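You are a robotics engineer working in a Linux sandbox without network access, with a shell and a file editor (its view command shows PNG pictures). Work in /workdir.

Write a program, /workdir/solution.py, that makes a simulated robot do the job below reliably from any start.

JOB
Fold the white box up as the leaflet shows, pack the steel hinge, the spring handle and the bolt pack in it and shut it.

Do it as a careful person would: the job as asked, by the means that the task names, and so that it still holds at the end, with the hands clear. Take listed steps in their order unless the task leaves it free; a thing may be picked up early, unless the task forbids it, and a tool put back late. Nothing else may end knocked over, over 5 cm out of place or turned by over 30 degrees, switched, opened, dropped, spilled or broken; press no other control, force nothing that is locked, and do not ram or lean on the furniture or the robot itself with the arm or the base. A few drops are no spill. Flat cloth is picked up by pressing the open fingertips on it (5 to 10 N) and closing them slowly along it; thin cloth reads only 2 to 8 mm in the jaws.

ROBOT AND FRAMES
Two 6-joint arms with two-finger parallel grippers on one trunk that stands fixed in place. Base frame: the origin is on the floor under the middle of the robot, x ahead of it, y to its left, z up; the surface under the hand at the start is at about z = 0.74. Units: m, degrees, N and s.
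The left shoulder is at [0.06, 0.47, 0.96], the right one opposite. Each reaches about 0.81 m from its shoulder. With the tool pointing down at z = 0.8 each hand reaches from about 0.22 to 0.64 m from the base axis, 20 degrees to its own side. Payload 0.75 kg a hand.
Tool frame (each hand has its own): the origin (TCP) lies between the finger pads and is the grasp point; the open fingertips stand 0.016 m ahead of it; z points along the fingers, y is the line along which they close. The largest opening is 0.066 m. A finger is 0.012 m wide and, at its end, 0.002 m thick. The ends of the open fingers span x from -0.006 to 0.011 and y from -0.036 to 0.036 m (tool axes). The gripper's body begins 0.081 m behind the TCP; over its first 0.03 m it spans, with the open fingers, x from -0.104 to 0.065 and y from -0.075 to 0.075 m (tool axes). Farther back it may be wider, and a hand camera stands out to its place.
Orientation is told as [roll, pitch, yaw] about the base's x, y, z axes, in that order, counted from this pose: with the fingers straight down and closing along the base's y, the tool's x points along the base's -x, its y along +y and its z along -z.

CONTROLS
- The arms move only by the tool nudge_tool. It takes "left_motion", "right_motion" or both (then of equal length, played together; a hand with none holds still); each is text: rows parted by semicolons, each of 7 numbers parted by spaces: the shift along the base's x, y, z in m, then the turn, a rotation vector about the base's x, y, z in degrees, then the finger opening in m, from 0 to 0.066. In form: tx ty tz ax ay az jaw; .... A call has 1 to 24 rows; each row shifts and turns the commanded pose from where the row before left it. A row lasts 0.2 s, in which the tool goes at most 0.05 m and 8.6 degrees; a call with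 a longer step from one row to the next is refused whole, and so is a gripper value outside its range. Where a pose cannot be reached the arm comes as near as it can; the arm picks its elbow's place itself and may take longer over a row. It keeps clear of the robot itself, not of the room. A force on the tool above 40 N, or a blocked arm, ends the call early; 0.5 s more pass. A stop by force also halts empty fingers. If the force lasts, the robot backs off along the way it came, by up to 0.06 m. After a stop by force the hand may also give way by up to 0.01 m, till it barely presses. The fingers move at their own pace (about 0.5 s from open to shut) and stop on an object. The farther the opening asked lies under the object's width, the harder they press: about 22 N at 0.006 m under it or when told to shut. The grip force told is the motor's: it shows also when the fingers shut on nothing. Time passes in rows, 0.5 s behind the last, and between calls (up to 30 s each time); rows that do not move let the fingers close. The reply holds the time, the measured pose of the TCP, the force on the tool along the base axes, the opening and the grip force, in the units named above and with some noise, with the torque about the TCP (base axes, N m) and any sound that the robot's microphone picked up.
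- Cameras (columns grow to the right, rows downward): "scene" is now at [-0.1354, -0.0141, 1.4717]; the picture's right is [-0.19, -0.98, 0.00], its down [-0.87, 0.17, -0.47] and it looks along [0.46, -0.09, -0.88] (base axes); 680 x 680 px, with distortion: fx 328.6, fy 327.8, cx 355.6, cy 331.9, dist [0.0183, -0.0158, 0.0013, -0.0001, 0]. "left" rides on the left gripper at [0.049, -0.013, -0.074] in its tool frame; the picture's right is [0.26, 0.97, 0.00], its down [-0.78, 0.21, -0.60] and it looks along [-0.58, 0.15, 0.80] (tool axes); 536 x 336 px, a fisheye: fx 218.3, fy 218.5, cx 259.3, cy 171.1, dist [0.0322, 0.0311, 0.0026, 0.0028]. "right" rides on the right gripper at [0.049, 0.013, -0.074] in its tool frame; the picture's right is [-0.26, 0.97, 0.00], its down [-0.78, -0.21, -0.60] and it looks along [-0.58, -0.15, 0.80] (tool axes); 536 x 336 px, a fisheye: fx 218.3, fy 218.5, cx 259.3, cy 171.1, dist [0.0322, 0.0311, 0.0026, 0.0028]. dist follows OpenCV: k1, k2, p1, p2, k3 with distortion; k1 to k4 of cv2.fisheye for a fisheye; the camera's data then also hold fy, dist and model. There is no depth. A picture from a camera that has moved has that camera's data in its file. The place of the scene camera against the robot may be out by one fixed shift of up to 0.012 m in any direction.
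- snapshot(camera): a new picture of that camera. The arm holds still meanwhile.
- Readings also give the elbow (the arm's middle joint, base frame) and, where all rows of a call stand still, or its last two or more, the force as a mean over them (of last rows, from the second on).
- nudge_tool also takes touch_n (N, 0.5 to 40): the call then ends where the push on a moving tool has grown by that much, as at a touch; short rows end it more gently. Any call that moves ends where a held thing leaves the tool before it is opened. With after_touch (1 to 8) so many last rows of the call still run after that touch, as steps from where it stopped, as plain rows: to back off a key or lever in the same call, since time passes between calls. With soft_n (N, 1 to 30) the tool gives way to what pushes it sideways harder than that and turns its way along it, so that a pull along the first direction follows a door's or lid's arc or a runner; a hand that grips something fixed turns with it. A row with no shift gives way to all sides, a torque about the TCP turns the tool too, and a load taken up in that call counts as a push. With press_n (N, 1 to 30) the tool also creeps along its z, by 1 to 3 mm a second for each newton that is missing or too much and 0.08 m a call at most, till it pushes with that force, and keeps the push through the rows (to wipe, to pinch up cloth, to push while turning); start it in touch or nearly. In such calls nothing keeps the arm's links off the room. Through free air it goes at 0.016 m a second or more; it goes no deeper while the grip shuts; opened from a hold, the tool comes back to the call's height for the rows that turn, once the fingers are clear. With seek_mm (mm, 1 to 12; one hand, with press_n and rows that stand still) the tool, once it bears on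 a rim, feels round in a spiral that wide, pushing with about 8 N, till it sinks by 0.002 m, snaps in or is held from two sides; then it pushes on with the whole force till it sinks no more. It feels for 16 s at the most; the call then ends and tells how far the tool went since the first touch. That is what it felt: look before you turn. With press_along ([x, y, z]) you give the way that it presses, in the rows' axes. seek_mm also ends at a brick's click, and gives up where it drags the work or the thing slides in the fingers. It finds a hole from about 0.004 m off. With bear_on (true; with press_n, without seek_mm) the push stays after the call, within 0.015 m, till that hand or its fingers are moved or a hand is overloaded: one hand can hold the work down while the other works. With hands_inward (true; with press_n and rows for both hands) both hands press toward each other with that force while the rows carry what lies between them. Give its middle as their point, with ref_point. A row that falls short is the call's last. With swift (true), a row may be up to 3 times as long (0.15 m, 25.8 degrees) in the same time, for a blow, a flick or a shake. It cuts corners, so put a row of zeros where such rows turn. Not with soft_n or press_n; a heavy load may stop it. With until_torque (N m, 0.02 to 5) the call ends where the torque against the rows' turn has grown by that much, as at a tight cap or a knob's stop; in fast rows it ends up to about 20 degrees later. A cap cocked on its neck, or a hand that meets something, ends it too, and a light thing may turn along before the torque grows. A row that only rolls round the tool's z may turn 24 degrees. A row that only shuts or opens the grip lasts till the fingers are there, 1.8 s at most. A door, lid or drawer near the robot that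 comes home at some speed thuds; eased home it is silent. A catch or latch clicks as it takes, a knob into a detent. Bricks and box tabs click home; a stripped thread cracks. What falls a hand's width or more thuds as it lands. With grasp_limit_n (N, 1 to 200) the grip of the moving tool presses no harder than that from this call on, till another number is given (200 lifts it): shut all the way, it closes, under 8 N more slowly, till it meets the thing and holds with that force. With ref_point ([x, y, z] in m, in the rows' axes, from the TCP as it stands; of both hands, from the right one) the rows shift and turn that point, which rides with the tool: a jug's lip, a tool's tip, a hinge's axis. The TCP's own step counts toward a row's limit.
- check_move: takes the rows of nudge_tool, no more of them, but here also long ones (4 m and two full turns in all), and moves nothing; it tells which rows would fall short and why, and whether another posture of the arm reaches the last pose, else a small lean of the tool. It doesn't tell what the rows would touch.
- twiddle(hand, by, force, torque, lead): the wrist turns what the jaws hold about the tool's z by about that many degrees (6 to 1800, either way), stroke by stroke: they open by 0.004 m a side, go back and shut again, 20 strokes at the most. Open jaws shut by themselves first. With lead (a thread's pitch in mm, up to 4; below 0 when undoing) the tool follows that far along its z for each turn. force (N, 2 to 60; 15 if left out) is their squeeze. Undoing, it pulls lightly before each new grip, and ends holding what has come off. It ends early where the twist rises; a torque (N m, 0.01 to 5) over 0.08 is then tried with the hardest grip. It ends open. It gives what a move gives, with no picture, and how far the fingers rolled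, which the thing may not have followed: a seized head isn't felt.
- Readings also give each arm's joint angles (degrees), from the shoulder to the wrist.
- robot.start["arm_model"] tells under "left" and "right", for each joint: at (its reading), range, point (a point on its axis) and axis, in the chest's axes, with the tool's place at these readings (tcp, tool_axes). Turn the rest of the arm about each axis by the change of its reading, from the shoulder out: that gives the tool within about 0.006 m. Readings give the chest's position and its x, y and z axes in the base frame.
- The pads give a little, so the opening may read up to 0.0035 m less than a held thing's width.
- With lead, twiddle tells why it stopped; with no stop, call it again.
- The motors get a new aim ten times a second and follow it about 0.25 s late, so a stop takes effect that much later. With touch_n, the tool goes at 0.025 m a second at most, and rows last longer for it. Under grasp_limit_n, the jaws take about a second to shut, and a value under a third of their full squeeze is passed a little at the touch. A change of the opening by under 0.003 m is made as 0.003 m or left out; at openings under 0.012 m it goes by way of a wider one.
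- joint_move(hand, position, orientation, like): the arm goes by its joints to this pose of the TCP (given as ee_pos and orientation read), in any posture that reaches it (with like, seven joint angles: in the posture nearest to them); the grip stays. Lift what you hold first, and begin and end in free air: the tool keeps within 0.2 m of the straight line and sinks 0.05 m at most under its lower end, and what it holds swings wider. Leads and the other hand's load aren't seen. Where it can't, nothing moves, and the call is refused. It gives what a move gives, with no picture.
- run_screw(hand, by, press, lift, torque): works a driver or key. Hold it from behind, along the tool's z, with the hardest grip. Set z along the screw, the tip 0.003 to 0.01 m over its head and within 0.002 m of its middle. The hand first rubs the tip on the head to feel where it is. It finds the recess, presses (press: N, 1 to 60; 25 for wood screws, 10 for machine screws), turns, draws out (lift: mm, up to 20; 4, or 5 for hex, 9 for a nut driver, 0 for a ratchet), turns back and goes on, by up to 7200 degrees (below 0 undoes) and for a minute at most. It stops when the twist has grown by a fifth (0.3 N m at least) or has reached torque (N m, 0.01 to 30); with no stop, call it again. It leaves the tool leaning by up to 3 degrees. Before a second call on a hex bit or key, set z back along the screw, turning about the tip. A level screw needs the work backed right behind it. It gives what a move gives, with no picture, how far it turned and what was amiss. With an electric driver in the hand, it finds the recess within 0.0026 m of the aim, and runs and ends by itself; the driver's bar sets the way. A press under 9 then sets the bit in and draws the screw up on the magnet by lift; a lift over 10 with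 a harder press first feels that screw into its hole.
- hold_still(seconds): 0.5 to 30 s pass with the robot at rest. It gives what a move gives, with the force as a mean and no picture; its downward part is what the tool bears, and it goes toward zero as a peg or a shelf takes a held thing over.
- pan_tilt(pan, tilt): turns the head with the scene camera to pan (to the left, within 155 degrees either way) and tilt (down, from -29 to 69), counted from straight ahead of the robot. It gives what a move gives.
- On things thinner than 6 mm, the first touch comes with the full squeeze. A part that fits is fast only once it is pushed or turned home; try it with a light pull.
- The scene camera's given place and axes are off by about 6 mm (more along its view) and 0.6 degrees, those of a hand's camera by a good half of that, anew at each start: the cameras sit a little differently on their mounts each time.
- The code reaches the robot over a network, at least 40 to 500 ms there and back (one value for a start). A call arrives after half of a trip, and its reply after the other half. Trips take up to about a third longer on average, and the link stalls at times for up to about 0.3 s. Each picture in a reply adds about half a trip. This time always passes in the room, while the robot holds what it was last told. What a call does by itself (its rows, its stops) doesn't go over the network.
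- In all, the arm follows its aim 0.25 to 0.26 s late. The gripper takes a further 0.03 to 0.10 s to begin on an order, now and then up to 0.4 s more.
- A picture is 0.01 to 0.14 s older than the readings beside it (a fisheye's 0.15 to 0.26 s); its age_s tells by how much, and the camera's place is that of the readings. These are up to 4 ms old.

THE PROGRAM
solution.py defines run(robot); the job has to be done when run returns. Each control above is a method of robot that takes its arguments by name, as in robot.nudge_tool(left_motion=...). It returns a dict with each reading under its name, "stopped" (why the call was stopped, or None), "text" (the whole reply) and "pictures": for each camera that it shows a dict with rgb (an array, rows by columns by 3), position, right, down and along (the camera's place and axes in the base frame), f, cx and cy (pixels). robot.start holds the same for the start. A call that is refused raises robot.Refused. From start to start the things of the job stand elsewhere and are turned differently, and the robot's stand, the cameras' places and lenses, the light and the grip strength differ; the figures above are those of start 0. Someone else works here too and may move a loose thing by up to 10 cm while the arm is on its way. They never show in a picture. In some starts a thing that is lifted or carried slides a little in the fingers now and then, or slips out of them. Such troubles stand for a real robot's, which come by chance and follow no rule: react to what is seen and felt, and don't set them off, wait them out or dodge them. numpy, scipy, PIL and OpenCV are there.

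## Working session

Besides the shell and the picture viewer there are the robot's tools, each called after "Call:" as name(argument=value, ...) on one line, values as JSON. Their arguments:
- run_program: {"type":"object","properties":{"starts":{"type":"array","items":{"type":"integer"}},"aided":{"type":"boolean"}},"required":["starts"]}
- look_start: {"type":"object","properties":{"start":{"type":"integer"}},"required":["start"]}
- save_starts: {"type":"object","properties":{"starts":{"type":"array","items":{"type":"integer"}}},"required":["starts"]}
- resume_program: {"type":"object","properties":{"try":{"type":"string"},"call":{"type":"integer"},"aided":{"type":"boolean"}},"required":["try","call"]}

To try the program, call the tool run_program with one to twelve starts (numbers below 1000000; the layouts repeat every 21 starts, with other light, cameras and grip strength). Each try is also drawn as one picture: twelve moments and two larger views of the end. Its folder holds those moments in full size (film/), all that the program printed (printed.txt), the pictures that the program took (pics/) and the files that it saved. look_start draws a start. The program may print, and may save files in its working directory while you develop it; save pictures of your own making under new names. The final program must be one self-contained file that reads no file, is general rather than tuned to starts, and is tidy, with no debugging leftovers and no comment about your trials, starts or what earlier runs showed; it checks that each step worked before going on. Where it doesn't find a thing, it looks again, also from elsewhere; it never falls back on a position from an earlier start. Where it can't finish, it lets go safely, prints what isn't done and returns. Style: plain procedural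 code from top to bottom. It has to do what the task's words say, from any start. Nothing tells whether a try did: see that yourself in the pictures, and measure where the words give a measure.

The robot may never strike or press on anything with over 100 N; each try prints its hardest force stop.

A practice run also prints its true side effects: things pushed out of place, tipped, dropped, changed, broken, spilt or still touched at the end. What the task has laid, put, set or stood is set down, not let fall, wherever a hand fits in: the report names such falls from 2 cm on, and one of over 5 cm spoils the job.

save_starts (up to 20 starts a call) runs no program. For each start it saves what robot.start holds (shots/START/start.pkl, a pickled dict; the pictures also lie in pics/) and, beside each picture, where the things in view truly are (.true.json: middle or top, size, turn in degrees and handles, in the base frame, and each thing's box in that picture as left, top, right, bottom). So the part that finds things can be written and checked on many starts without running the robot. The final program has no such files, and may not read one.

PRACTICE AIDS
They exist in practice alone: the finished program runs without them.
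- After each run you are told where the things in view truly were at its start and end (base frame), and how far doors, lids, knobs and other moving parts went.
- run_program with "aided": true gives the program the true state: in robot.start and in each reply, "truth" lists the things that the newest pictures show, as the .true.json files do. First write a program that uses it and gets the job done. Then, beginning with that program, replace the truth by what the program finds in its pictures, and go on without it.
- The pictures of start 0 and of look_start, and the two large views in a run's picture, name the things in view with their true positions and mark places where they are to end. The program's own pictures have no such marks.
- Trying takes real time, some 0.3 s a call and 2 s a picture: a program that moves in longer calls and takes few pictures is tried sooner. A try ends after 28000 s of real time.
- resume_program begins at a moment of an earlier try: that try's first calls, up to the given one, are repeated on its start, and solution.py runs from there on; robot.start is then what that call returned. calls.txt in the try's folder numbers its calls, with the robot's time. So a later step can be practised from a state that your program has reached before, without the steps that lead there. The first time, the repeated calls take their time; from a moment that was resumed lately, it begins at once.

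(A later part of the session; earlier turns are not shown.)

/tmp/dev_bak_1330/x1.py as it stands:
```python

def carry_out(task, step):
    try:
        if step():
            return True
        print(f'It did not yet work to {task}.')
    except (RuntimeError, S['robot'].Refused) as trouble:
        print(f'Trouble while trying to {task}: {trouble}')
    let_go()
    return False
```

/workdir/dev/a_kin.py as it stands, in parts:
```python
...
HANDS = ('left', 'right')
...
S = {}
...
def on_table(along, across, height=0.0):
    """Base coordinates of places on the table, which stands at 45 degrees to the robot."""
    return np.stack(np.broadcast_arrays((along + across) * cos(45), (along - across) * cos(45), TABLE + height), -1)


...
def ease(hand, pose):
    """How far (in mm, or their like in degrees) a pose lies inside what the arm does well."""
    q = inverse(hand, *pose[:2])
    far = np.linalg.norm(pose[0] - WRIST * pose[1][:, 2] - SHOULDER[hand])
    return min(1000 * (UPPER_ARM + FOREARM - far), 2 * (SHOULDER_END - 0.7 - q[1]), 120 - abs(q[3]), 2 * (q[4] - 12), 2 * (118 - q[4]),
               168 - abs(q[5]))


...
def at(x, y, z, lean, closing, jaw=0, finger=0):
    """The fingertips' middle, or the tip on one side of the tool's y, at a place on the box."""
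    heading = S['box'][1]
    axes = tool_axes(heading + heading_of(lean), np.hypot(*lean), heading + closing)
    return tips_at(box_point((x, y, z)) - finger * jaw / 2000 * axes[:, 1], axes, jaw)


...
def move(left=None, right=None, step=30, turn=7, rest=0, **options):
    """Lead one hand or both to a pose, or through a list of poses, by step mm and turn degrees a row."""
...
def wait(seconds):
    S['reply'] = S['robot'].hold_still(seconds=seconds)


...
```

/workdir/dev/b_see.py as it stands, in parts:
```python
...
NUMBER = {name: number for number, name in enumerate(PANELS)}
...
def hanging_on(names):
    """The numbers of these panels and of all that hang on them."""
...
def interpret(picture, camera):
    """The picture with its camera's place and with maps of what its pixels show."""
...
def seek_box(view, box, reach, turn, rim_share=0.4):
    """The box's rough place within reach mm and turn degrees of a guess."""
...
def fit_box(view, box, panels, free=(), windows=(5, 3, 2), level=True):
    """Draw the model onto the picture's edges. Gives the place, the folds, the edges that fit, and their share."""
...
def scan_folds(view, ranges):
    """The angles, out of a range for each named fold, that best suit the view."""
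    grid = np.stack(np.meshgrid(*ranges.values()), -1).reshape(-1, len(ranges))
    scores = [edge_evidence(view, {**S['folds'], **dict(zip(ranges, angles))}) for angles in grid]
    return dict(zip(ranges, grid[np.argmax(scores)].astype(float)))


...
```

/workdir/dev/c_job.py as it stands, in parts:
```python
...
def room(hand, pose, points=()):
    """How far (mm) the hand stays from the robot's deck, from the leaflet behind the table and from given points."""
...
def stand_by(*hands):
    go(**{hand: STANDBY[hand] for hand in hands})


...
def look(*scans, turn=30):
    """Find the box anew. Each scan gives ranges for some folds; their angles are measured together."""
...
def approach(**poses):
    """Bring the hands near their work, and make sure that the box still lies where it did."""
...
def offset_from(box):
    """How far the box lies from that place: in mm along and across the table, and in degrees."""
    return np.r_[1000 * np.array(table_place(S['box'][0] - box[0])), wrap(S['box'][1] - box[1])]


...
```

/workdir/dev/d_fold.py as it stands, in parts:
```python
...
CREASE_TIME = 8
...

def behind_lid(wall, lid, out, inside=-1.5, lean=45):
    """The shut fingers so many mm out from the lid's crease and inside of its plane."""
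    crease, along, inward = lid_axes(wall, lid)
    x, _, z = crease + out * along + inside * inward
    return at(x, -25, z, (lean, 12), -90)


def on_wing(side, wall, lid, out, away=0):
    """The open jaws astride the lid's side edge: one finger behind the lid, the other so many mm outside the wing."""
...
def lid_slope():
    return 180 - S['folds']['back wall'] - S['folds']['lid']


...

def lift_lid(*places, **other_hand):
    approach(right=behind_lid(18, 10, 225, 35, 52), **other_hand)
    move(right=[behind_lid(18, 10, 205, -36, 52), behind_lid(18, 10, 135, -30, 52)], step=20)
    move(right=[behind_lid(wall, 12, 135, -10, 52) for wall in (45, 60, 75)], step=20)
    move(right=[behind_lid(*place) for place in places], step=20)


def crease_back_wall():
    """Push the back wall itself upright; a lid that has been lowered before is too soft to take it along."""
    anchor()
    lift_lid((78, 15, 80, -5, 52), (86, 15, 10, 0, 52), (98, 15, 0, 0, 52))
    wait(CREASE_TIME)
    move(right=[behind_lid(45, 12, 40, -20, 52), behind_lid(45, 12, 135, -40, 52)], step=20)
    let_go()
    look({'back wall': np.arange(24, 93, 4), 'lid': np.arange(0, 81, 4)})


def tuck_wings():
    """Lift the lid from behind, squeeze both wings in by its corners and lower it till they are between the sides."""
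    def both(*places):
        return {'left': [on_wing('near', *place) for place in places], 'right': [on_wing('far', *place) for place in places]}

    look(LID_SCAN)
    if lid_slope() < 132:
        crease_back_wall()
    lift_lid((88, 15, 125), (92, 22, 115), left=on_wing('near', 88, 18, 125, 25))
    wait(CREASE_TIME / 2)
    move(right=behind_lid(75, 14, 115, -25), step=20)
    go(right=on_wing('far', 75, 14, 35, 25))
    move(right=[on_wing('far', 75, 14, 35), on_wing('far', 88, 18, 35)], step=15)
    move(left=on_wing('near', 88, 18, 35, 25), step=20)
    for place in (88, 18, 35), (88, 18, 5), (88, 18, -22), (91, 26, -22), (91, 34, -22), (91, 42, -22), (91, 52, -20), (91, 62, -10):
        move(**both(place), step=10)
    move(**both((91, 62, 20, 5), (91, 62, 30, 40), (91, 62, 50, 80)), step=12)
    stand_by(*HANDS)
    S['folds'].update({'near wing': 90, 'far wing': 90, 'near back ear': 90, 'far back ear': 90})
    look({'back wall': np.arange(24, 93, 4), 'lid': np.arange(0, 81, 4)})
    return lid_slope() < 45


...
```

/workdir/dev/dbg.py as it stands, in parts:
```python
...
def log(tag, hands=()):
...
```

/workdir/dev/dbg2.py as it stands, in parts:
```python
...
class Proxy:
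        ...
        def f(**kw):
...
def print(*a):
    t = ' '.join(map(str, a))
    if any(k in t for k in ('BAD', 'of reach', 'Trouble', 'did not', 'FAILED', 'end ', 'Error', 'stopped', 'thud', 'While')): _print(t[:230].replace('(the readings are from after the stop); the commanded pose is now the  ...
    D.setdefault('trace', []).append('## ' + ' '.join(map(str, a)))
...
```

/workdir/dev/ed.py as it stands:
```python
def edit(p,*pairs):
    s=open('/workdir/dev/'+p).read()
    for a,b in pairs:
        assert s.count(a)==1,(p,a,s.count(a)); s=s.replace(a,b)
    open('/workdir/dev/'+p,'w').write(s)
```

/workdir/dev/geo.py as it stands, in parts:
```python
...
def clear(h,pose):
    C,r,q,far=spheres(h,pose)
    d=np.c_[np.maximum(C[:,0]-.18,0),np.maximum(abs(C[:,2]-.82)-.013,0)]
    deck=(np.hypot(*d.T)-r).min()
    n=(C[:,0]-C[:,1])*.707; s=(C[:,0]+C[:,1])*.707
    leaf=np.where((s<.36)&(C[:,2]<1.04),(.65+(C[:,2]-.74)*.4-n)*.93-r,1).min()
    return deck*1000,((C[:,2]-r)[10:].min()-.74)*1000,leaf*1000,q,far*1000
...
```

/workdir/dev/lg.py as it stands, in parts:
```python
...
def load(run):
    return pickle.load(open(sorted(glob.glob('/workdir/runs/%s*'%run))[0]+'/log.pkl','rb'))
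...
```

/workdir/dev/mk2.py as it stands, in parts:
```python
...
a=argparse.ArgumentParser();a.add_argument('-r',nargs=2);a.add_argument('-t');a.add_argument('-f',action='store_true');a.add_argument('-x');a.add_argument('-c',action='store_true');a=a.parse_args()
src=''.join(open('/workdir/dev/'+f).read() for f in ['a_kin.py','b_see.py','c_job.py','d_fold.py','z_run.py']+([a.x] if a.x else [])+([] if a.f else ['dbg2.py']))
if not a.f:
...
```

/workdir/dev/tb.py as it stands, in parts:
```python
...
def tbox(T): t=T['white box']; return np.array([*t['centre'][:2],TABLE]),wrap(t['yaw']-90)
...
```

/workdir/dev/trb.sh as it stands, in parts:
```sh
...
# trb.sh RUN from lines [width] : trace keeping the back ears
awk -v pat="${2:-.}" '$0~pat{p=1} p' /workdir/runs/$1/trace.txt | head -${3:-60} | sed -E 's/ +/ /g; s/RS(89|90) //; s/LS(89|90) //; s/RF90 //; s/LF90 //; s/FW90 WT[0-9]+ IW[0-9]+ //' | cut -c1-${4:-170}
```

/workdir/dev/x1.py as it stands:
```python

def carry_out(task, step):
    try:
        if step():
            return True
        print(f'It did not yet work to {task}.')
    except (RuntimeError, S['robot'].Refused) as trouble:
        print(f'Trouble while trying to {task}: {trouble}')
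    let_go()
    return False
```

Call:
resume_program(try="081_start531", call=419, aided=true)

```text
start 531: the program ran to its end; ended at 1022 s after 20 calls; force stops 1, the hardest at 40 N; side effects: none; picture: runs/083_start531/film.png
truly, at the start (base frame, m): white box middle [0.354, -0.123, 0.741], turned 127.0 degrees; steel hinge middle [0.456, 0.101, 0.749], turned -140.0 degrees; white box inside top [0.352, -0.124, 0.743], turned 127.0 degrees; spring handle middle [0.555, 0.053, 0.752], turned -167.0 degrees; bolt pack middle [0.596, -0.177, 0.75], turned -115.0 degrees; white box right front ear middle [0.373, 0.032, 0.741], turned to -0.0 degrees (shut 90.0, open 0.0); white box left back ear middle [0.335, -0.278, 0.741], turned to 0.0 degrees (shut 90.0, open 0.0); white box right side middle [0.286, -0.032, 0.741], turned to -0.0 degrees (shut 90.0, open 0.0); white box left side middle [0.421, -0.214, 0.741], turned to -0.0 degrees (shut 90.0, open 0.0); white box back wall middle [0.267, -0.187, 0.741], turned to -0.0 degrees (shut 90.0, open 0.0); white box left lid wing middle [0.243, -0.333, 0.741], turned to 0.0 degrees (shut 90.0, open 0.0); white box wall top middle [0.465, -0.04, 0.741], turned to -0.0 degrees (shut 90.0, open 0.0); white box front wall middle [0.441, -0.058, 0.741], turned to -0.0 degrees (shut 90.0, open 0.0); white box inner wall middle [0.488, -0.023, 0.741], turned to -0.0 degrees (shut 90.0, open 0.0); white box lid middle [0.184, -0.249, 0.741], turned to 0.0 degrees (shut 90.0, open 0.0); white box left front ear middle [0.507, -0.149, 0.741], turned to -0.0 degrees (shut 90.0, open 0.0)
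truly, at the end (base frame, m): white box middle [0.422, 0.053, 0.741], turned 167.0 degrees; steel hinge middle [0.46, 0.07, 0.752], turned 77.0 degrees; white box inside top [0.421, 0.051, 0.743], turned 167.0 degrees; spring handle middle [0.405, 0.025, 0.755], turned 174.0 degrees; bolt pack middle [0.397, 0.076, 0.753], turned -103.0 degrees; white box right front ear middle [0.383, 0.142, 0.769], turned to 89.6 degrees (shut 90.0, open 0.0); white box lid flap middle [0.38, -0.128, 0.923], turned to 60.4 degrees (shut 90.0, open 0.0); white box wall top middle [0.439, 0.13, 0.795], turned to 83.9 degrees (shut 90.0, open 0.0); white box front wall middle [0.44, 0.133, 0.768], turned to 89.5 degrees (shut 90.0, open 0.0); white box inner wall middle [0.438, 0.126, 0.769], turned to 95.3 degrees (shut 90.0, open 0.0); leaflet middle [0.56, -0.476, 0.873], turned -134.0 degrees; white box right side middle [0.337, 0.072, 0.768], turned to 88.9 degrees (shut 90.0, open 0.0); white box lid middle [0.386, -0.105, 0.837], turned to 30.9 degrees (shut 90.0, open 0.0); white box right lid wing middle [0.302, -0.07, 0.849], turned to 69.2 degrees (shut 90.0, open 0.0); white box left lid wing middle [0.477, -0.111, 0.849], turned to 64.9 degrees (shut 90.0, open 0.0); white box right back ear middle [0.348, -0.011, 0.769], turned to 89.6 degrees (shut 90.0, open 0.0)
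truly, parts that move: white box right front ear turns from 90 (shut) to 0 (open) degrees: -0 at the start, -0 to 89.6 on the way, 89.6 at the end; white box left back ear turns from 90 (shut) to 0 (open) degrees: 0 at the start, 0 to 98.5 on the way, 98.3 at the end; white box right side turns from 90 (shut) to 0 (open) degrees: -0 at the start, -0 to 91.2 on the way, 88.9 at the end; white box left side turns from 90 (shut) to 0 (open) degrees: -0 at the start, -0 to 88.9 on the way, 88.9 at the end; white box back wall turns from 90 (shut) to 0 (open) degrees: -0 at the start, -0 to 69.3 on the way, 46.3 at the end; white box left lid wing turns from 90 (shut) to 0 (open) degrees: 0 at the start, 0 to 65.1 on the way, 64.9 at the end; white box wall top turns from 90 (shut) to 0 (open) degrees: -0 at the start, -0 to 84.3 on the way, 83.9 at the end; white box front wall turns from 90 (shut) to 0 (open) degrees: -0 at the start, -0 to 89.7 on the way, 89.5 at the end
   !! 429 ['stopped in row 8 (right hand): the force on the tool passed its limit at 40 N ']
Trouble while trying to tuck_wings: stopped in row 8 (right hand): the force on the tool passed its limit at 40 N 
FAILED tuck_wings
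end 439 s336 n261 a77 RS89 LS89 RB90 LB98 FW90 WT84 IW95 BW46 LID31 LW65 RW69 FL60 click, click
```

```bash
cd /workdir/dev; cat ../runs/083_start531/trace.txt | cut -c1-230
```

```text
## == tuck_wings 419
## 420 look s 0,0,0 BW~28 LID~32 | s315 n257 a74 RS91 LS89 RB90 FW90 WT84 IW95 LID30 LW65 RW77 FL71
421   s315 n257 a74 RS91 LS89 RB90 LB98 FW90 WT84 IW95 BW29 LID30 LW65 RW77 FL71 | l 76,-11,82 e -2,-1,2 F 2,5,1 j40 L-0
423   s315 n257 a74 RS91 LS89 RB90 LB98 FW90 WT84 IW95 BW29 LID30 LW65 RW77 FL71 | l 75,-11,14 e -3,-1,2 F 1,-1,2 j40 L-0
424   s314 n257 a74 RS91 LS89 RB90 LB98 FW90 WT84 IW96 BW29 LID30 LW65 RW77 FL71 | l 77,-11,13 e -1,-1,1 F 1,0,6 j8 L0
425   s314 n257 a74 RS91 LS89 RB90 LB98 FW90 WT84 IW96 BW29 LID30 LW65 RW77 FL71 | r -315,-24,152 e -1,1,-2 F -1,-0,3 j0 L51
427   s314 n257 a74 RS91 LS89 RB90 LB98 FW90 WT84 IW96 BW29 LID30 LW65 RW77 FL71 | r -266,-26,53 e -0,-1,-2 F -2,3,2 j0 L51
428   s315 n258 a74 RS91 LS89 RB90 LB98 FW90 WT84 IW96 BW29 LID39 LW65 RW77 FL71 | r -114,-25,185 e -2,-0,-2 F -4,4,1 j0 L51
##    !! 429 ['stopped in row 8 (right hand): the force on the tool passed its limit at 40 N (the readings are from after the stop); the commanded pose is now the measured one']
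## Trouble while trying to tuck_wings: stopped in row 8 (right hand): the force on the tool passed its limit at 40 N (the readings are from after the stop); the commanded pose is now the measured one
430   s335 n260 a77 RS89 LS89 RB90 LB98 FW90 WT84 IW95 BW61 LID57 LW65 RW77 FL71 | l 94,-19,13 e -1,0,0 F 0,1,1 j23 L0
431   s335 n260 a77 RS89 LS89 RB90 LB98 FW90 WT84 IW95 BW62 LID56 LW65 RW69 FL58 | l 94,-4,67 e 0,2,-4 F -3,-7,-3 j23 L1
432   s335 n260 a77 RS89 LS89 RB90 LB98 FW90 WT84 IW95 BW69 LID45 LW65 RW69 FL43 | l 94,-4,102 e -0,2,-2 F -1,-2,-4 j23 L1
434   s335 n260 a77 RS89 LS89 RB90 LB98 FW90 WT84 IW95 BW69 LID44 LW65 RW69 FL60 | l 228,164,227 e -0,-2,7 F -1,-4,0 j66 L-3
435   s335 n260 a77 RS89 LS89 RB90 LB98 FW90 WT84 IW95 BW69 LID46 LW65 RW69 FL60 | r -68,-41,92 e 1,1,0 F 0,-0,0 j15 L56
436   s335 n260 a77 RS89 LS89 RB90 LB98 FW90 WT84 IW95 BW46 LID37 LW65 RW69 FL60 | r -118,-48,122 e 0,3,-3 F 4,-4,-4 j15 L55
437   s335 n260 a77 RS89 LS89 RB90 LB98 FW90 WT84 IW95 BW46 LID37 LW65 RW69 FL60 | r -118,-48,122 e 0,3,-3 F 4,-3,-4 j15 L55
439   s336 n261 a77 RS89 LS89 RB90 LB98 FW90 WT84 IW95 BW46 LID31 LW65 RW69 FL60 | r -444,-29,242 e -1,1,2 F 3,-3,1 j66 L9
## FAILED tuck_wings
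## end 439 s336 n261 a77 RS89 LS89 RB90 LB98 FW90 WT84 IW95 BW46 LID31 LW65 RW69 FL60 click, click
```

View /workdir/runs/083_start531/film.png

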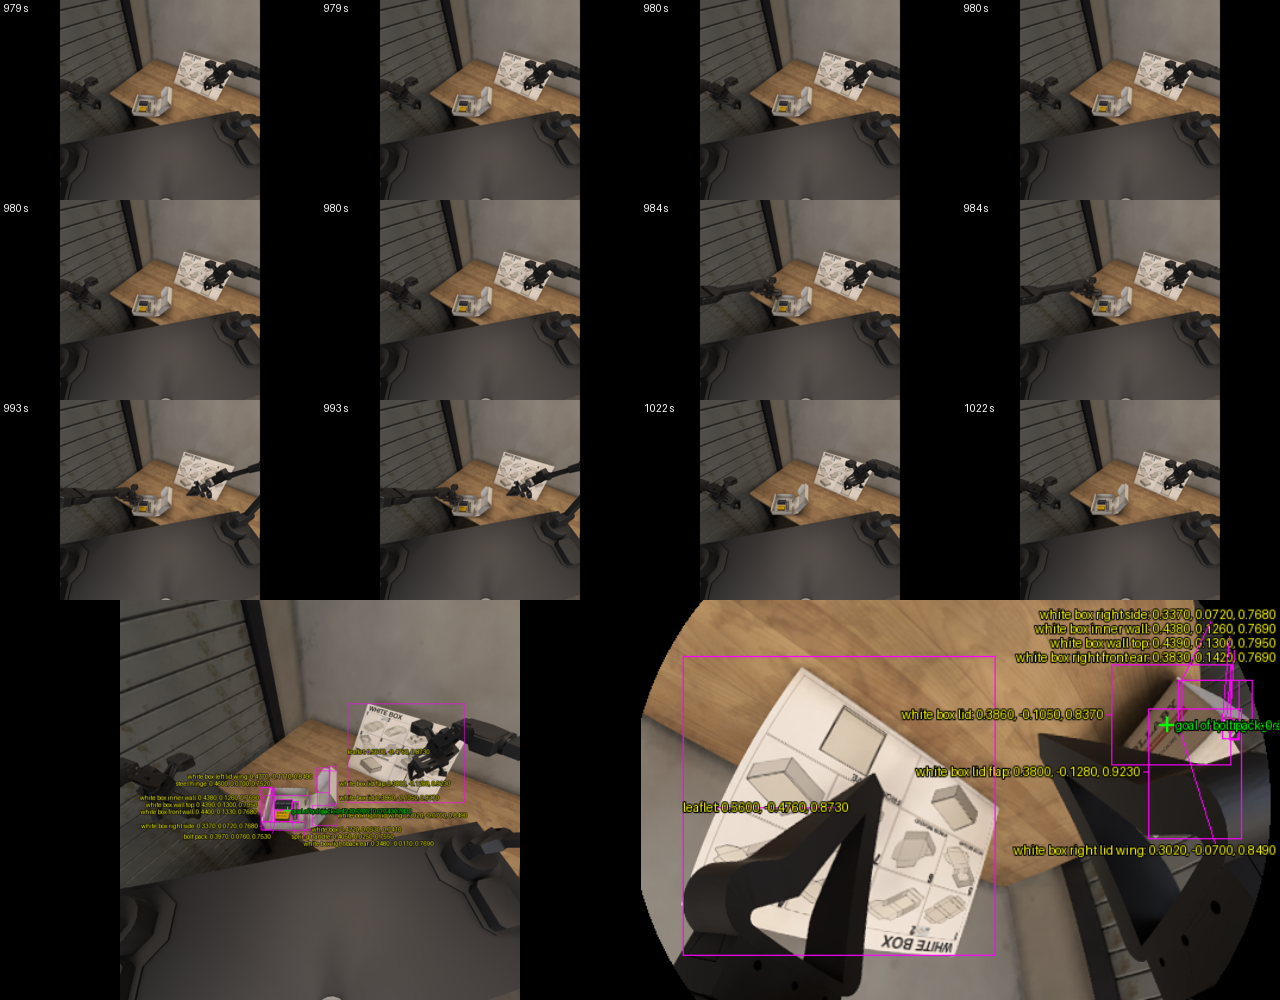

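```bash
cd /workdir/dev; cat > /tmp/e3.py <<'EOF'
import sys; sys.path.insert(0,'/workdir/dev')
from ed import edit
s=open('d_fold.py').read()
a=s.index('def lift_lid'); b=s.index('def tuck_wings')
s=s[:a]+'''def crease_back_wall():
    """Push the back wall itself upright, for a lid that has been lowered before is too soft to take it along."""
    def behind(x, z=38):
        return at(x, -10, z, (52, 12), -90)

    def before(x, z=22):
        return at(x, 0, z, (-42, -8), 0)

    approach(left=before(130, 80), right=behind(-250, 90))
    move(left=before(95), right=behind(-180), step=15)
    move(left=before(80), right=behind(-76), step=10)
    wait(CREASE_TIME)
    move(left=before(130, 80), right=[behind(-180), behind(-250, 90)], step=15)
    stand_by(*HANDS)
    look(HALF_SHUT_SCAN)


'''+s[b:]
open('d_fold.py','w').write(s)
edit('d_fold.py',
("""    lift_lid((88, 15, 125), (92, 22, 115), left=on_wing('near', 88, 18, 125, 25))
""","""    approach(left=on_wing('near', 88, 18, 125, 25), right=behind_lid(18, 10, 225, 35, 52))
    move(right=[behind_lid(18, 10, 205, -36, 52), behind_lid(18, 10, 135, -30, 52)], step=20)
    move(right=[behind_lid(wall, 12, 135, -10, 52) for wall in (45, 60, 75)], step=20)
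    move(right=[behind_lid(88, 15, 125), behind_lid(92, 22, 115)], step=20)
"""),
("""    look({'back wall': np.arange(24, 93, 4), 'lid': np.arange(0, 81, 4)})
    return lid_slope() < 45""","""    look(HALF_SHUT_SCAN)
    return lid_slope() < 45"""),
("""def behind_lid(wall""","""HALF_SHUT_SCAN = {'back wall': np.arange(24, 93, 4), 'lid': np.arange(0, 81, 4)}


def behind_lid(wall"""))
EOF
python3 /tmp/e3.py; cat > /tmp/q1.py <<'EOF'
exec(open('/workdir/dev/tb.py').read())
for s,n,a in ((290,270,72),(315,257,74),(275,259,78),(322,247,82),(260,265,68)):
    S['box']=(on_table(s/1000,n/1000),a)
    print(s,n,a,[(round(ease('right',p)),round(room('right',p))) for p in (at(x,-10,z,(52,12),-90) for x,z in ((-250,90),(-180,38),(-76,38)))],[(round(ease('left',p)),round(room('left',p))) for p in (at(x,0,z,(-42,-8),0) for x,z in ((130,80),(95,22),(80,22)))])
EOF
python3 /tmp/q1.py; ./mk2.py -r 081_start531,081_start691,081_start531@419 tuck_wings -x x1.py
```

```text
290 270 72 [(29, 73), (15, 21), (16, 21)] [(62, 104), (55, 46), (54, 46)]
315 257 74 [(31, 73), (19, 21), (22, 21)] [(61, 104), (54, 46), (53, 46)]
275 259 78 [(39, 73), (25, 21), (23, 21)] [(54, 104), (44, 46), (44, 46)]
322 247 82 [(44, 73), (34, 21), (36, 21)] [(54, 104), (43, 46), (42, 46)]
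260 265 68 [(19, 37), (1, 21), (1, 21)] [(63, 104), (54, 46), (53, 46)]
try 081_start531 call 390 918.2
try 081_start691 call 431 891.2
try 081_start531 call 419 979.5
```

Call:
resume_program(try="081_start531", call=419, aided=true)

```text
start 531: the program ran to its end; ended at 1088 s after 49 calls; force stops 0; side effects: none; picture: runs/084_start531/film.png
truly, at the start (base frame, m): white box middle [0.354, -0.123, 0.741], turned 127.0 degrees; steel hinge middle [0.456, 0.101, 0.749], turned -140.0 degrees; white box inside top [0.352, -0.124, 0.743], turned 127.0 degrees; spring handle middle [0.555, 0.053, 0.752], turned -167.0 degrees; bolt pack middle [0.596, -0.177, 0.75], turned -115.0 degrees; white box right front ear middle [0.373, 0.032, 0.741], turned to -0.0 degrees (shut 90.0, open 0.0); white box left back ear middle [0.335, -0.278, 0.741], turned to 0.0 degrees (shut 90.0, open 0.0); white box right side middle [0.286, -0.032, 0.741], turned to -0.0 degrees (shut 90.0, open 0.0); white box left side middle [0.421, -0.214, 0.741], turned to -0.0 degrees (shut 90.0, open 0.0); white box back wall middle [0.267, -0.187, 0.741], turned to -0.0 degrees (shut 90.0, open 0.0); white box left lid wing middle [0.243, -0.333, 0.741], turned to 0.0 degrees (shut 90.0, open 0.0); white box wall top middle [0.465, -0.04, 0.741], turned to -0.0 degrees (shut 90.0, open 0.0); white box front wall middle [0.441, -0.058, 0.741], turned to -0.0 degrees (shut 90.0, open 0.0); white box inner wall middle [0.488, -0.023, 0.741], turned to -0.0 degrees (shut 90.0, open 0.0); white box lid middle [0.184, -0.249, 0.741], turned to 0.0 degrees (shut 90.0, open 0.0); white box left front ear middle [0.507, -0.149, 0.741], turned to -0.0 degrees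 (shut 90.0, open 0.0)
truly, at the end (base frame, m): white box middle [0.425, 0.071, 0.741], turned 168.0 degrees; steel hinge middle [0.464, 0.088, 0.752], turned 79.0 degrees; white box inside top [0.425, 0.069, 0.743], turned 168.0 degrees; spring handle middle [0.41, 0.041, 0.755], turned 176.0 degrees; bolt pack middle [0.4, 0.093, 0.753], turned -102.0 degrees; white box lid flap middle [0.434, 0.115, 0.884], turned to 71.0 degrees (shut 90.0, open 0.0); white box wall top middle [0.441, 0.148, 0.795], turned to 84.0 degrees (shut 90.0, open 0.0); white box right lid wing middle [0.341, 0.073, 0.832], turned to 88.8 degrees (shut 90.0, open 0.0); white box front wall middle [0.442, 0.151, 0.768], turned to 89.5 degrees (shut 90.0, open 0.0); white box inner wall middle [0.44, 0.144, 0.769], turned to 95.2 degrees (shut 90.0, open 0.0); white box right side middle [0.341, 0.088, 0.768], turned to 90.8 degrees (shut 90.0, open 0.0); leaflet middle [0.56, -0.476, 0.873], turned -134.0 degrees; white box lid middle [0.418, 0.04, 0.845], turned to 56.1 degrees (shut 90.0, open 0.0); white box right back ear middle [0.353, 0.006, 0.768], turned to 89.4 degrees (shut 90.0, open 0.0); white box left side middle [0.509, 0.053, 0.768], turned to 90.9 degrees (shut 90.0, open 0.0); white box back wall middle [0.407, -0.013, 0.768], turned to 82.4 degrees (shut 90.0, open 0.0)
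truly, parts that move: white box right front ear turns from 90 (shut) to 0 (open) degrees: -0 at the start, -0 to -0 on the way, -0 at the end; white box left back ear turns from 90 (shut) to 0 (open) degrees: 0 at the start, 0 to 104.9 on the way, 98.6 at the end; white box right side turns from 90 (shut) to 0 (open) degrees: -0 at the start, -0 to 91.2 on the way, 90.8 at the end; white box left side turns from 90 (shut) to 0 (open) degrees: -0 at the start, -0 to 91.6 on the way, 90.9 at the end; white box back wall turns from 90 (shut) to 0 (open) degrees: -0 at the start, -0 to 91 on the way, 82.4 at the end; white box left lid wing turns from 90 (shut) to 0 (open) degrees: 0 at the start, 0 to 105.2 on the way, 88.9 at the end; white box wall top turns from 90 (shut) to 0 (open) degrees: -0 at the start, -0 to 84 on the way, 84 at the end; white box front wall turns from 90 (shut) to 0 (open) degrees: -0 at the start, -0 to 90.5 on the way, 89.5 at the end
Trouble while trying to tuck_wings: the box was not found
FAILED tuck_wings
end 468 s351 n250 a78 RS91 LS91 RB89 LB99 FW90 WT84 IW95 BW82 LID56 LW89 RW89 FL71 click, click
```

```bash
cd /workdir/dev; cat ../runs/084_start531/trace.txt | sed -E 's/RS(89|90|91) //; s/LS(89|90) //; s/RF90 //; s/LF90 //; s/FW90 WT[0-9]+ IW[0-9]+ //' | cut -c1-190
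```

```text
## == tuck_wings 419
## 420 look s 0,0,0 BW~28 LID~32 | s315 n257 a74 RB90 LID30 LW65 RW77 FL71
421   s315 n257 a74 RB90 LB98 BW29 LID30 LW65 RW77 FL71 | l 130,-5,83 e -0,-5,3 F -0,3,2 j0 L-42 | r -252,-9,87 e -2,1,-3 F 1,-0,2 j0 L51
423   s315 n257 a74 RB90 LB98 BW29 LID30 LW65 RW77 FL71 | l 95,-5,25 e 1,-5,3 F 2,4,2 j0 L-42 | r -181,-11,37 e -0,-1,-1 F -2,2,3 j0 L51
424   s325 n254 a76 RB99 LB99 BW91 LID32 LW65 RW77 FL71 | l 93,-10,23 e 13,-10,1 F 6,4,3 j0 L-41 | r -78,-19,45 e -2,-9,7 F -15,5,16 j0 L52
426   s326 n254 a76 RB90 LB105 BW46 LID31 LW65 RW77 FL71 | l 130,-1,81 e -1,-1,1 F -1,-5,-4 j0 L-42 | r -250,-11,90 e -0,-1,-0 F 4,-3,-4 j0 L51
427   s326 n254 a76 RB90 LB105 BW46 LID31 LW65 RW77 FL71 | l 229,167,224 e 1,1,4 F -1,-4,0 j66 L-3 | r -446,-28,242 e -2,2,2 F 2,-3,1 j66 L9
## 428 look s -0,-0,0 BW~48 LID~28 | s326 n254 a76 RB90 LB105 BW46 LID31 LW65 RW77 FL71
430   s326 n254 a76 RB90 LB99 BW46 LID31 LW65 RW77 FL71 | l -72,179,168 e -1,-0,2 F 5,4,-1 j66 L4 | r -315,-25,152 e -1,0,-2 F -0,-1,2 j0 L51
432   s326 n254 a76 RB90 LB99 BW46 LID31 LW65 RW77 FL71 | r -267,-26,53 e -1,-1,-2 F -1,2,3 j0 L51
433   s326 n254 a76 RB90 LB99 BW57 LID34 LW65 RW77 FL71 | r -115,-26,185 e -2,-1,-2 F -4,3,0 j0 L51
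434   s326 n254 a76 RB90 LB99 BW72 LID50 LW65 RW77 FL71 | r -36,-27,157 e -2,-2,-3 F -6,3,1 j0 L44
436   s326 n254 a76 RB90 LB99 BW54 LID36 LW65 RW77 FL71 | r -123,-25,165 e -1,-0,-2 F 5,-5,-2 j0 L44
437   s325 n255 a76 RB90 LB99 BW52 LID35 LW65 RW77 FL71 | r -116,-89,148 e -2,-0,-4 F -4,5,2 j66 L48
438   s325 n255 a76 RB90 LB99 BW72 LID41 LW65 RW77 FL71 | r -52,-79,143 e -5,-1,-5 F -6,4,2 j66 L48
439   s325 n255 a76 RB90 LB99 BW72 LID41 LW65 RW77 FL71 | l -72,89,167 e -0,-1,2 F 6,5,-2 j66 L4
440   s325 n255 a76 RB90 LB99 BW72 LID41 LW65 RW77 FL71 | l -50,79,158 e -2,-0,-0 F -8,-6,-0 j66 L4 | r -51,-79,142 e -4,-1,-6 F -5,4,1 j66 L47
441   s325 n255 a76 RB90 LB99 BW69 LID44 LW73 RW91 FL71 | l -51,53,160 e -4,3,2 F 7,8,-1 j66 L4 | r -55,-61,142 e -8,-12,-6 F 5,-9,-3 j66 L48
442   s325 n257 a77 RB90 LB99 BW62 LID49 LW90 RW117 FL71 | l -63,42,159 e -15,19,0 F 8,15,0 j66 L4 | r -64,-56,142 e -17,-34,-6 F 5,-14,-4 j66 L49
443   s325 n259 a78 RB90 LB99 BW71 LID51 LW103 RW118 FL71 | l -40,38,148 e -15,15,-2 F -7,-0,1 j66 L-7 | r -40,-54,137 e -14,-32,-2 F -4,-3,1 j66 L50
444   s326 n260 a79 RB90 LB99 BW73 LID55 LW102 RW118 FL71 | l -26,38,140 e -13,15,-1 F -6,-0,-0 j66 L-8 | r -27,-54,129 e -13,-33,-1 F -6,-1,3 j66 L50
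445   s327 n260 a79 LS92 RB90 LB99 BW78 LID55 LW103 RW119 FL71 | l -14,35,132 e -12,12,1 F -4,2,1 j66 L-9 | r -16,-55,124 e -12,-34,4 F -10,-0,8 j66 L52
446   s338 n257 a78 LS92 RB90 LB99 BW79 LID55 LW104 RW119 FL71 | l -0,29,124 e -11,5,9 F -4,-0,4 j66 L-9 | r -3,-58,121 e -11,-35,16 F -12,-1,14 j66 L54
447   s350 n251 a78 LS92 RB89 LB99 BW80 LID56 LW105 RW112 FL71 | l 9,32,113 e -11,-1,16 F -5,-3,5 j66 L-10 | r 13,-59,117 e -2,-26,28 F -13,1,19 j66 L55
448   s351 n250 a78 LS91 RB89 LB99 BW82 LID56 LW89 RW89 FL71 | l -16,124,173 e -0,-2,4 F -0,-2,-3 j66 L-8 | r -22,-125,158 e -0,-1,-1 F -6,6,1 j66 L51
450   s351 n250 a78 LS91 RB89 LB99 BW82 LID56 LW89 RW89 FL71 | l 223,159,225 e -1,-1,5 F -2,-4,-0 j66 L-4 | r -456,-7,242 e -1,2,1 F 2,-3,3 j66 L8
453   s351 n250 a78 LS91 RB89 LB99 BW82 LID56 LW89 RW89 FL71 | l 224,158,223 e -0,-2,3 F 0,-0,2 j66 L-3
455   s351 n250 a78 LS91 RB89 LB99 BW82 LID56 LW89 RW89 FL71 | r -455,-8,238 e 0,1,-2 F -1,2,-2 j66 L8
457   s351 n250 a78 LS91 RB89 LB99 BW82 LID56 LW89 RW89 FL71 | l 72,96,265 e -1,-1,5 F 2,3,-0 j66 L-15
460   s351 n250 a78 LS91 RB89 LB99 BW82 LID56 LW89 RW89 FL71 | l 224,158,227 e 0,-1,7 F -1,-5,-0 j66 L-4
461   s351 n250 a78 LS91 RB89 LB99 BW82 LID56 LW89 RW89 FL71 | r -114,42,257 e 0,3,-3 F -5,2,-1 j66 L23
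464   s351 n250 a78 LS91 RB89 LB99 BW82 LID56 LW89 RW89 FL71 | r -455,-8,241 e 1,1,1 F 3,-4,1 j66 L8
## Trouble while trying to tuck_wings: the box was not found
466   s351 n250 a78 LS91 RB89 LB99 BW82 LID56 LW89 RW89 FL71 | l 223,158,223 e -1,-2,3 F 1,1,1 j66 L-4
468   s351 n250 a78 LS91 RB89 LB99 BW82 LID56 LW89 RW89 FL71 | r -456,-8,238 e -0,1,-2 F 0,0,2 j66 L8
## FAILED tuck_wings
## end 468 s351 n250 a78 LS91 RB89 LB99 BW82 LID56 LW89 RW89 FL71 click, click
```

```bash
cd /workdir/dev; for d in ../runs/081_*; do grep -B1 '== tuck_flap' $d/trace.txt | head -1 | cut -c1-140; done; python3 - <<'EOF'
import pickle,cv2,numpy as np
L=pickle.load(open('/workdir/runs/084_start531/log.pkl','rb'))
print([(e['n'],e['snap']) for e in L])
ims=[]
for e in L[-4:]:
    im=e['pic']['rgb'][:,:,::-1]
    if e['snap']=='scene': im=cv2.resize(im[270:400,150:330],(536,336),interpolation=cv2.INTER_CUBIC)
    ims.append(im)
cv2.imwrite('m.png',np.vstack([np.hstack(ims[:2]),np.hstack(ims[2:])]))
EOF
```

```text
## 430 look s 1,0,-0 BW~88 LID~52 | s296 n269 a75 RS89 LS89 RF90 LF90 RB90 LB90 FW90 WT84 IW96 BW90 LID52 LW87 RW87 FL72
## 448 look s -1,-1,-0 BW~84 LID~56 | s291 n268 a75 RS89 LS89 RF90 LF90 RB90 LB90 FW90 WT84 IW96 BW88 LID51 LW86 RW87 FL71
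## 414 look s 1,-0,-0 BW~84 LID~60 | s298 n269 a76 RS89 LS89 RF90 LF90 RB90 LB90 FW90 WT83 IW96 BW90 LID53 LW87 RW87 FL71
## 414 look s -0,0,-0 BW~92 LID~60 | s296 n266 a75 RS89 LS89 RF90 LF90 RB90 LB90 FW90 WT82 IW97 BW90 LID62 LW87 RW88 FL71
## 413 look s -1,-0,1 BW~88 LID~64 | s288 n273 a76 RS89 LS89 RF90 LF90 RB90 LB90 FW90 WT83 IW96 BW90 LID63 LW87 RW87 FL71
## 444 look s 0,-1,0 BW~88 LID~60 | s290 n277 a75 RS89 LS89 RF90 LF90 RB90 LB90 FW90 WT83 IW96 BW90 LID60 LW87 RW88 FL71
## 447 look s -0,0,-0 BW~92 LID~64 | s299 n281 a76 RS90 LS90 RF90 LF90 RB90 LB90 FW90 WT83 IW96 BW90 LID65 LW88 RW88 FL70
## 483 look s -1,0,-1 BW~80 LID~68 | s345 n250 a75 RS89 LS91 RF90 LF90 RB89 LB90 FW90 WT82 IW98 BW84 LID63 LW90 RW87 FL70
## 461 look s 1,-1,-0 BW~84 LID~60 | s284 n269 a75 RS89 LS89 RF90 LF90 RB90 LB89 FW90 WT83 IW96 BW89 LID54 LW87 RW87 FL71
## 431 look s 1,-1,1 BW~88 LID~64 | s297 n277 a74 RS89 LS90 RF90 LF90 RB90 LB90 FW90 WT83 IW96 BW90 LID63 LW88 RW87 FL70
## 417 look s 0,-0,0 BW~88 LID~64 | s296 n275 a75 RS90 LS89 RF90 LF90 RB90 LB90 FW90 WT83 IW96 BW90 LID63 LW87 RW88 FL70
[(420, 'scene'), (422, 'scene'), (428, 'scene'), (431, 'scene'), (451, 'scene'), (456, 'scene'), (459, 'left'), (463, 'right')]
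```

View /workdir/dev/m.png

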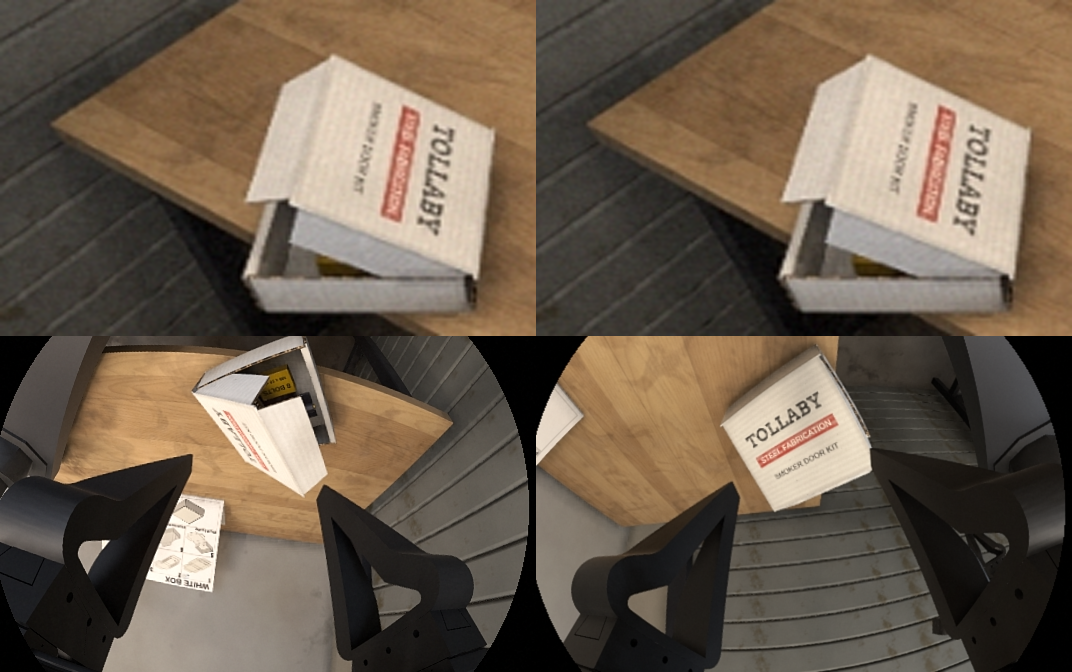

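```bash
cd /workdir/dev; cat lg.py; cat > /tmp/q2.py <<'EOF'
exec(open('/workdir/dev/tb.py').read())
def load(run,n):
    d=sorted(glob.glob('/workdir/runs/%s*'%run))[0]
    e=[e for e in pickle.load(open(d+'/log.pkl','rb')) if e['n']==n][0]
    S.clear(); S.update(pickle.loads(e['S'])); S['reply']=e['rep']; return interpret(e['pic'],e['snap']),e['T']
for run,n in (('084_start531',451),('081_start531',414),('081_start531',442),('081_start531',470),('081_start691',483),('081_start509',430),('081_start553',448),('081_start624',413)):
  for exp in (None,(88,58)):
    view,T=load(run,n)
    if exp: S['folds'].update({'back wall':exp[0],'lid':exp[1]})
    unsure=hanging_on(HALF_SHUT_SCAN); sure=[k for k in NUMBER.values() if k not in unsure]
    guesses = [S['box']] + [seek_box(view, S['box'], 150, 30, r) for r in (0.4, 0.15)]
    fits=[fit_box(view,g,sure) for g in guesses]; box,_,_,share=max(fits,key=lambda f:f[3]); S['box']=box
    print(run,n,exp,[round(f[3],2) for f in fits],offset_from(tbox(T))-S['base'],scan_folds(view,HALF_SHUT_SCAN),T['back wall']['now'],T['lid']['now'])
EOF
python3 /tmp/q2.py
```

```text
exec(open('/workdir/dev/tb.py').read())
def load(run):
    return pickle.load(open(sorted(glob.glob('/workdir/runs/%s*'%run))[0]+'/log.pkl','rb'))
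def enter(e):
    S.clear(); S.update(pickle.loads(e['S'])); S.setdefault('missed',[]); S['reply']=e['rep']; v=interpret(e['pic'],e['snap'])
    tf={n:0.0 for n in PANELS}; tf.update({TN[k]:t['now'] for k,t in e['T'].items() if k in TN})
    b=tbox(e['T']); base=S.get('base',np.zeros(3))
    return v,(b[0]+on_table(*base[:2]/1000)-on_table(0,0),b[1]+base[2]),tf
def crop(view,at,z=4,size=(150,110)):
    c=project(view,at)-np.array(size)/2
    return cv2.warpAffine(view['rgb'][:,:,::-1].copy(),np.array([[z,0,-z*c[0]],[0,z,-z*c[1]]]),(size[0]*z,size[1]*z),flags=cv2.INTER_CUBIC)
084_start531 451 None [np.float64(0.38), np.float64(0.44), np.float64(0.0)] [14.14 -9.38  0.17] {'back wall': np.float64(60.0), 'lid': np.float64(76.0)} 82.4 56.1
084_start531 451 (88, 58) [np.float64(0.48), np.float64(0.82), np.float64(0.82)] [-1.18  0.35  0.01] {'back wall': np.float64(84.0), 'lid': np.float64(52.0)} 82.4 56.1
081_start531 414 None [np.float64(0.4), np.float64(0.91), np.float64(0.0)] [0.36 0.39 0.07] {'back wall': np.float64(24.0), 'lid': np.float64(36.0)} 29.3 29.7
081_start531 414 (88, 58) [np.float64(0.39), np.float64(0.7), np.float64(0.15)] [1.05 0.15 0.72] {'back wall': np.float64(24.0), 'lid': np.float64(36.0)} 29.3 29.7
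081_start531 442 None [np.float64(0.9), np.float64(0.91), np.float64(0.9)] [ 0.68 -0.46  0.1 ] {'back wall': np.float64(24.0), 'lid': np.float64(44.0)} 32.1 33.9
081_start531 442 (88, 58) [np.float64(0.71), np.float64(0.43), np.float64(0.15)] [ 1.29 -0.73  0.61] {'back wall': np.float64(24.0), 'lid': np.float64(44.0)} 32.1 33.9
081_start531 470 None [np.float64(0.94), np.float64(0.94), np.float64(0.94)] [-0.04  0.14  0.65] {'back wall': np.float64(28.0), 'lid': np.float64(44.0)} 64.6 35.9
081_start531 470 (88, 58) [np.float64(0.71), np.float64(0.7), np.float64(0.15)] [ 0.41 -0.13  1.14] {'back wall': np.float64(28.0), 'lid': np.float64(44.0)} 64.6 35.9
081_start691 483 None [np.float64(0.53), np.float64(0.3), np.float64(0.29)] [-1.12  0.06 -0.76] {'back wall': np.float64(80.0), 'lid': np.float64(68.0)} 84.0 62.7
081_start691 483 (88, 58) [np.float64(0.42), np.float64(0.93), np.float64(0.93)] [-0.25 -0.24  0.03] {'back wall': np.float64(80.0), 'lid': np.float64(68.0)} 84.0 62.7
081_start509 430 None [np.float64(0.6), np.float64(0.29), np.float64(0.0)] [ 0.64  0.05 -0.44] {'back wall': np.float64(88.0), 'lid': np.float64(52.0)} 89.7 51.5
081_start509 430 (88, 58) [np.float64(0.78), np.float64(0.79), np.float64(0.78)] [ 2.09 -0.48  0.8 ] {'back wall': np.float64(84.0), 'lid': np.float64(56.0)} 89.7 51.5
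081_start553 448 None [np.float64(0.59), np.float64(0.29), np.float64(0.0)] [-0.99 -0.71 -0.31] {'back wall': np.float64(84.0), 'lid': np.float64(56.0)} 88.1 51.4
081_start553 448 (88, 58) [np.float64(0.93), np.float64(0.93), np.float64(0.93)] [ 0.12 -1.23  0.85] {'back wall': np.float64(84.0), 'lid': np.float64(56.0)} 88.1 51.4
081_start624 413 None [np.float64(0.57), np.float64(0.31), np.float64(0.0)] [-0.95 -0.17  0.7 ] {'back wall': np.float64(88.0), 'lid': np.float64(64.0)} 90.5 62.8
081_start624 413 (88, 58) [np.float64(0.83), np.float64(0.83), np.float64(0.83)] [ 0.91 -0.93  1.84] {'back wall': np.float64(84.0), 'lid': np.float64(68.0)} 90.5 62.8
```

```bash
cd /workdir/dev; cat > /tmp/e4.py <<'EOF'
import sys; sys.path.insert(0,'/workdir/dev')
from ed import edit
edit('d_fold.py',
("move(left=before(80), right=behind(-76), step=10)","move(left=before(82), right=behind(-84), step=10)"),
("""    S['folds'].update({'near wing': 90, 'far wing': 90, 'near back ear': 90, 'far back ear': 90})
""","""    S['folds'].update({'back wall': 88, 'lid': 58, 'near wing': 90, 'far wing': 90, 'near back ear': 90, 'far back ear': 90})
"""),
("""    stand_by(*HANDS)
    look(HALF_SHUT_SCAN)


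def tuck_wings""","""    stand_by(*HANDS)
    look(HALF_SHUT_SCAN)


def tuck_wings"""))
EOF
python3 /tmp/e4.py; ./mk2.py -r 081_start531,081_start691,081_start531@419 tuck_wings -x x1.py
```

```text
try 081_start531 call 390 918.2
try 081_start691 call 431 891.2
try 081_start531 call 419 979.5
```

Call:
resume_program(try="081_start531", call=419, aided=true)

```text
start 531: the program ran to its end; ended at 1116 s after 55 calls; force stops 0; side effects: none; picture: runs/085_start531/film.png
truly, at the start (base frame, m): white box middle [0.354, -0.123, 0.741], turned 127.0 degrees; steel hinge middle [0.456, 0.101, 0.749], turned -140.0 degrees; white box inside top [0.352, -0.124, 0.743], turned 127.0 degrees; spring handle middle [0.555, 0.053, 0.752], turned -167.0 degrees; bolt pack middle [0.596, -0.177, 0.75], turned -115.0 degrees; white box right front ear middle [0.373, 0.032, 0.741], turned to -0.0 degrees (shut 90.0, open 0.0); white box left back ear middle [0.335, -0.278, 0.741], turned to 0.0 degrees (shut 90.0, open 0.0); white box right side middle [0.286, -0.032, 0.741], turned to -0.0 degrees (shut 90.0, open 0.0); white box left side middle [0.421, -0.214, 0.741], turned to -0.0 degrees (shut 90.0, open 0.0); white box back wall middle [0.267, -0.187, 0.741], turned to -0.0 degrees (shut 90.0, open 0.0); white box left lid wing middle [0.243, -0.333, 0.741], turned to 0.0 degrees (shut 90.0, open 0.0); white box wall top middle [0.465, -0.04, 0.741], turned to -0.0 degrees (shut 90.0, open 0.0); white box front wall middle [0.441, -0.058, 0.741], turned to -0.0 degrees (shut 90.0, open 0.0); white box inner wall middle [0.488, -0.023, 0.741], turned to -0.0 degrees (shut 90.0, open 0.0); white box lid middle [0.184, -0.249, 0.741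], turned to 0.0 degrees (shut 90.0, open 0.0); white box left front ear middle [0.507, -0.149, 0.741], turned to -0.0 degrees (shut 90.0, open 0.0)
truly, at the end (base frame, m): white box middle [0.425, 0.083, 0.741], turned 168.0 degrees; spring handle middle [0.41, 0.053, 0.755], turned 176.0 degrees; bolt pack middle [0.4, 0.105, 0.753], turned -102.0 degrees; white box wall top middle [0.442, 0.16, 0.795], turned to 84.4 degrees (shut 90.0, open 0.0); white box front wall middle [0.442, 0.163, 0.768], turned to 89.5 degrees (shut 90.0, open 0.0); white box inner wall middle [0.441, 0.156, 0.769], turned to 94.8 degrees (shut 90.0, open 0.0); white box right lid wing middle [0.344, 0.098, 0.773], turned to 88.2 degrees (shut 90.0, open 0.0); white box right side middle [0.341, 0.102, 0.768], turned to 90.8 degrees (shut 90.0, open 0.0); leaflet middle [0.56, -0.476, 0.873], turned -134.0 degrees; white box lid middle [0.424, 0.078, 0.794], turned to 91.5 degrees (shut 90.0, open 0.0); white box right back ear middle [0.353, 0.019, 0.768], turned to 89.6 degrees (shut 90.0, open 0.0); white box left lid wing middle [0.505, 0.063, 0.773], turned to 88.0 degrees (shut 90.0, open 0.0); white box left side middle [0.51, 0.065, 0.768], turned to 89.5 degrees (shut 90.0, open 0.0); white box back wall middle [0.408, 0.003, 0.768], turned to 89.2 degrees (shut 90.0, open 0.0)
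truly, parts that move: white box right front ear turns from 90 (shut) to 0 (open) degrees: -0 at the start, -0 to -0 on the way, -0 at the end; white box left back ear turns from 90 (shut) to 0 (open) degrees: 0 at the start, 0 to 132 on the way, 98.6 at the end; white box right side turns from 90 (shut) to 0 (open) degrees: -0 at the start, -0 to 91.2 on the way, 90.8 at the end; white box left side turns from 90 (shut) to 0 (open) degrees: -0 at the start, -0 to 91.6 on the way, 89.5 at the end; white box back wall turns from 90 (shut) to 0 (open) degrees: -0 at the start, -0 to 90.4 on the way, 89.2 at the end; white box left lid wing turns from 90 (shut) to 0 (open) degrees: 0 at the start, 0 to 105 on the way, 88 at the end; white box wall top turns from 90 (shut) to 0 (open) degrees: -0 at the start, -0 to 84.4 on the way, 84.4 at the end; white box front wall turns from 90 (shut) to 0 (open) degrees: -0 at the start, -0 to 89.5 on the way, 89.5 at the end
end 474 s359 n242 a78 RS91 LS90 RB90 LB99 FW90 WT84 IW95 BW89 LID92 LW88 RW88 FL89 click, click
```

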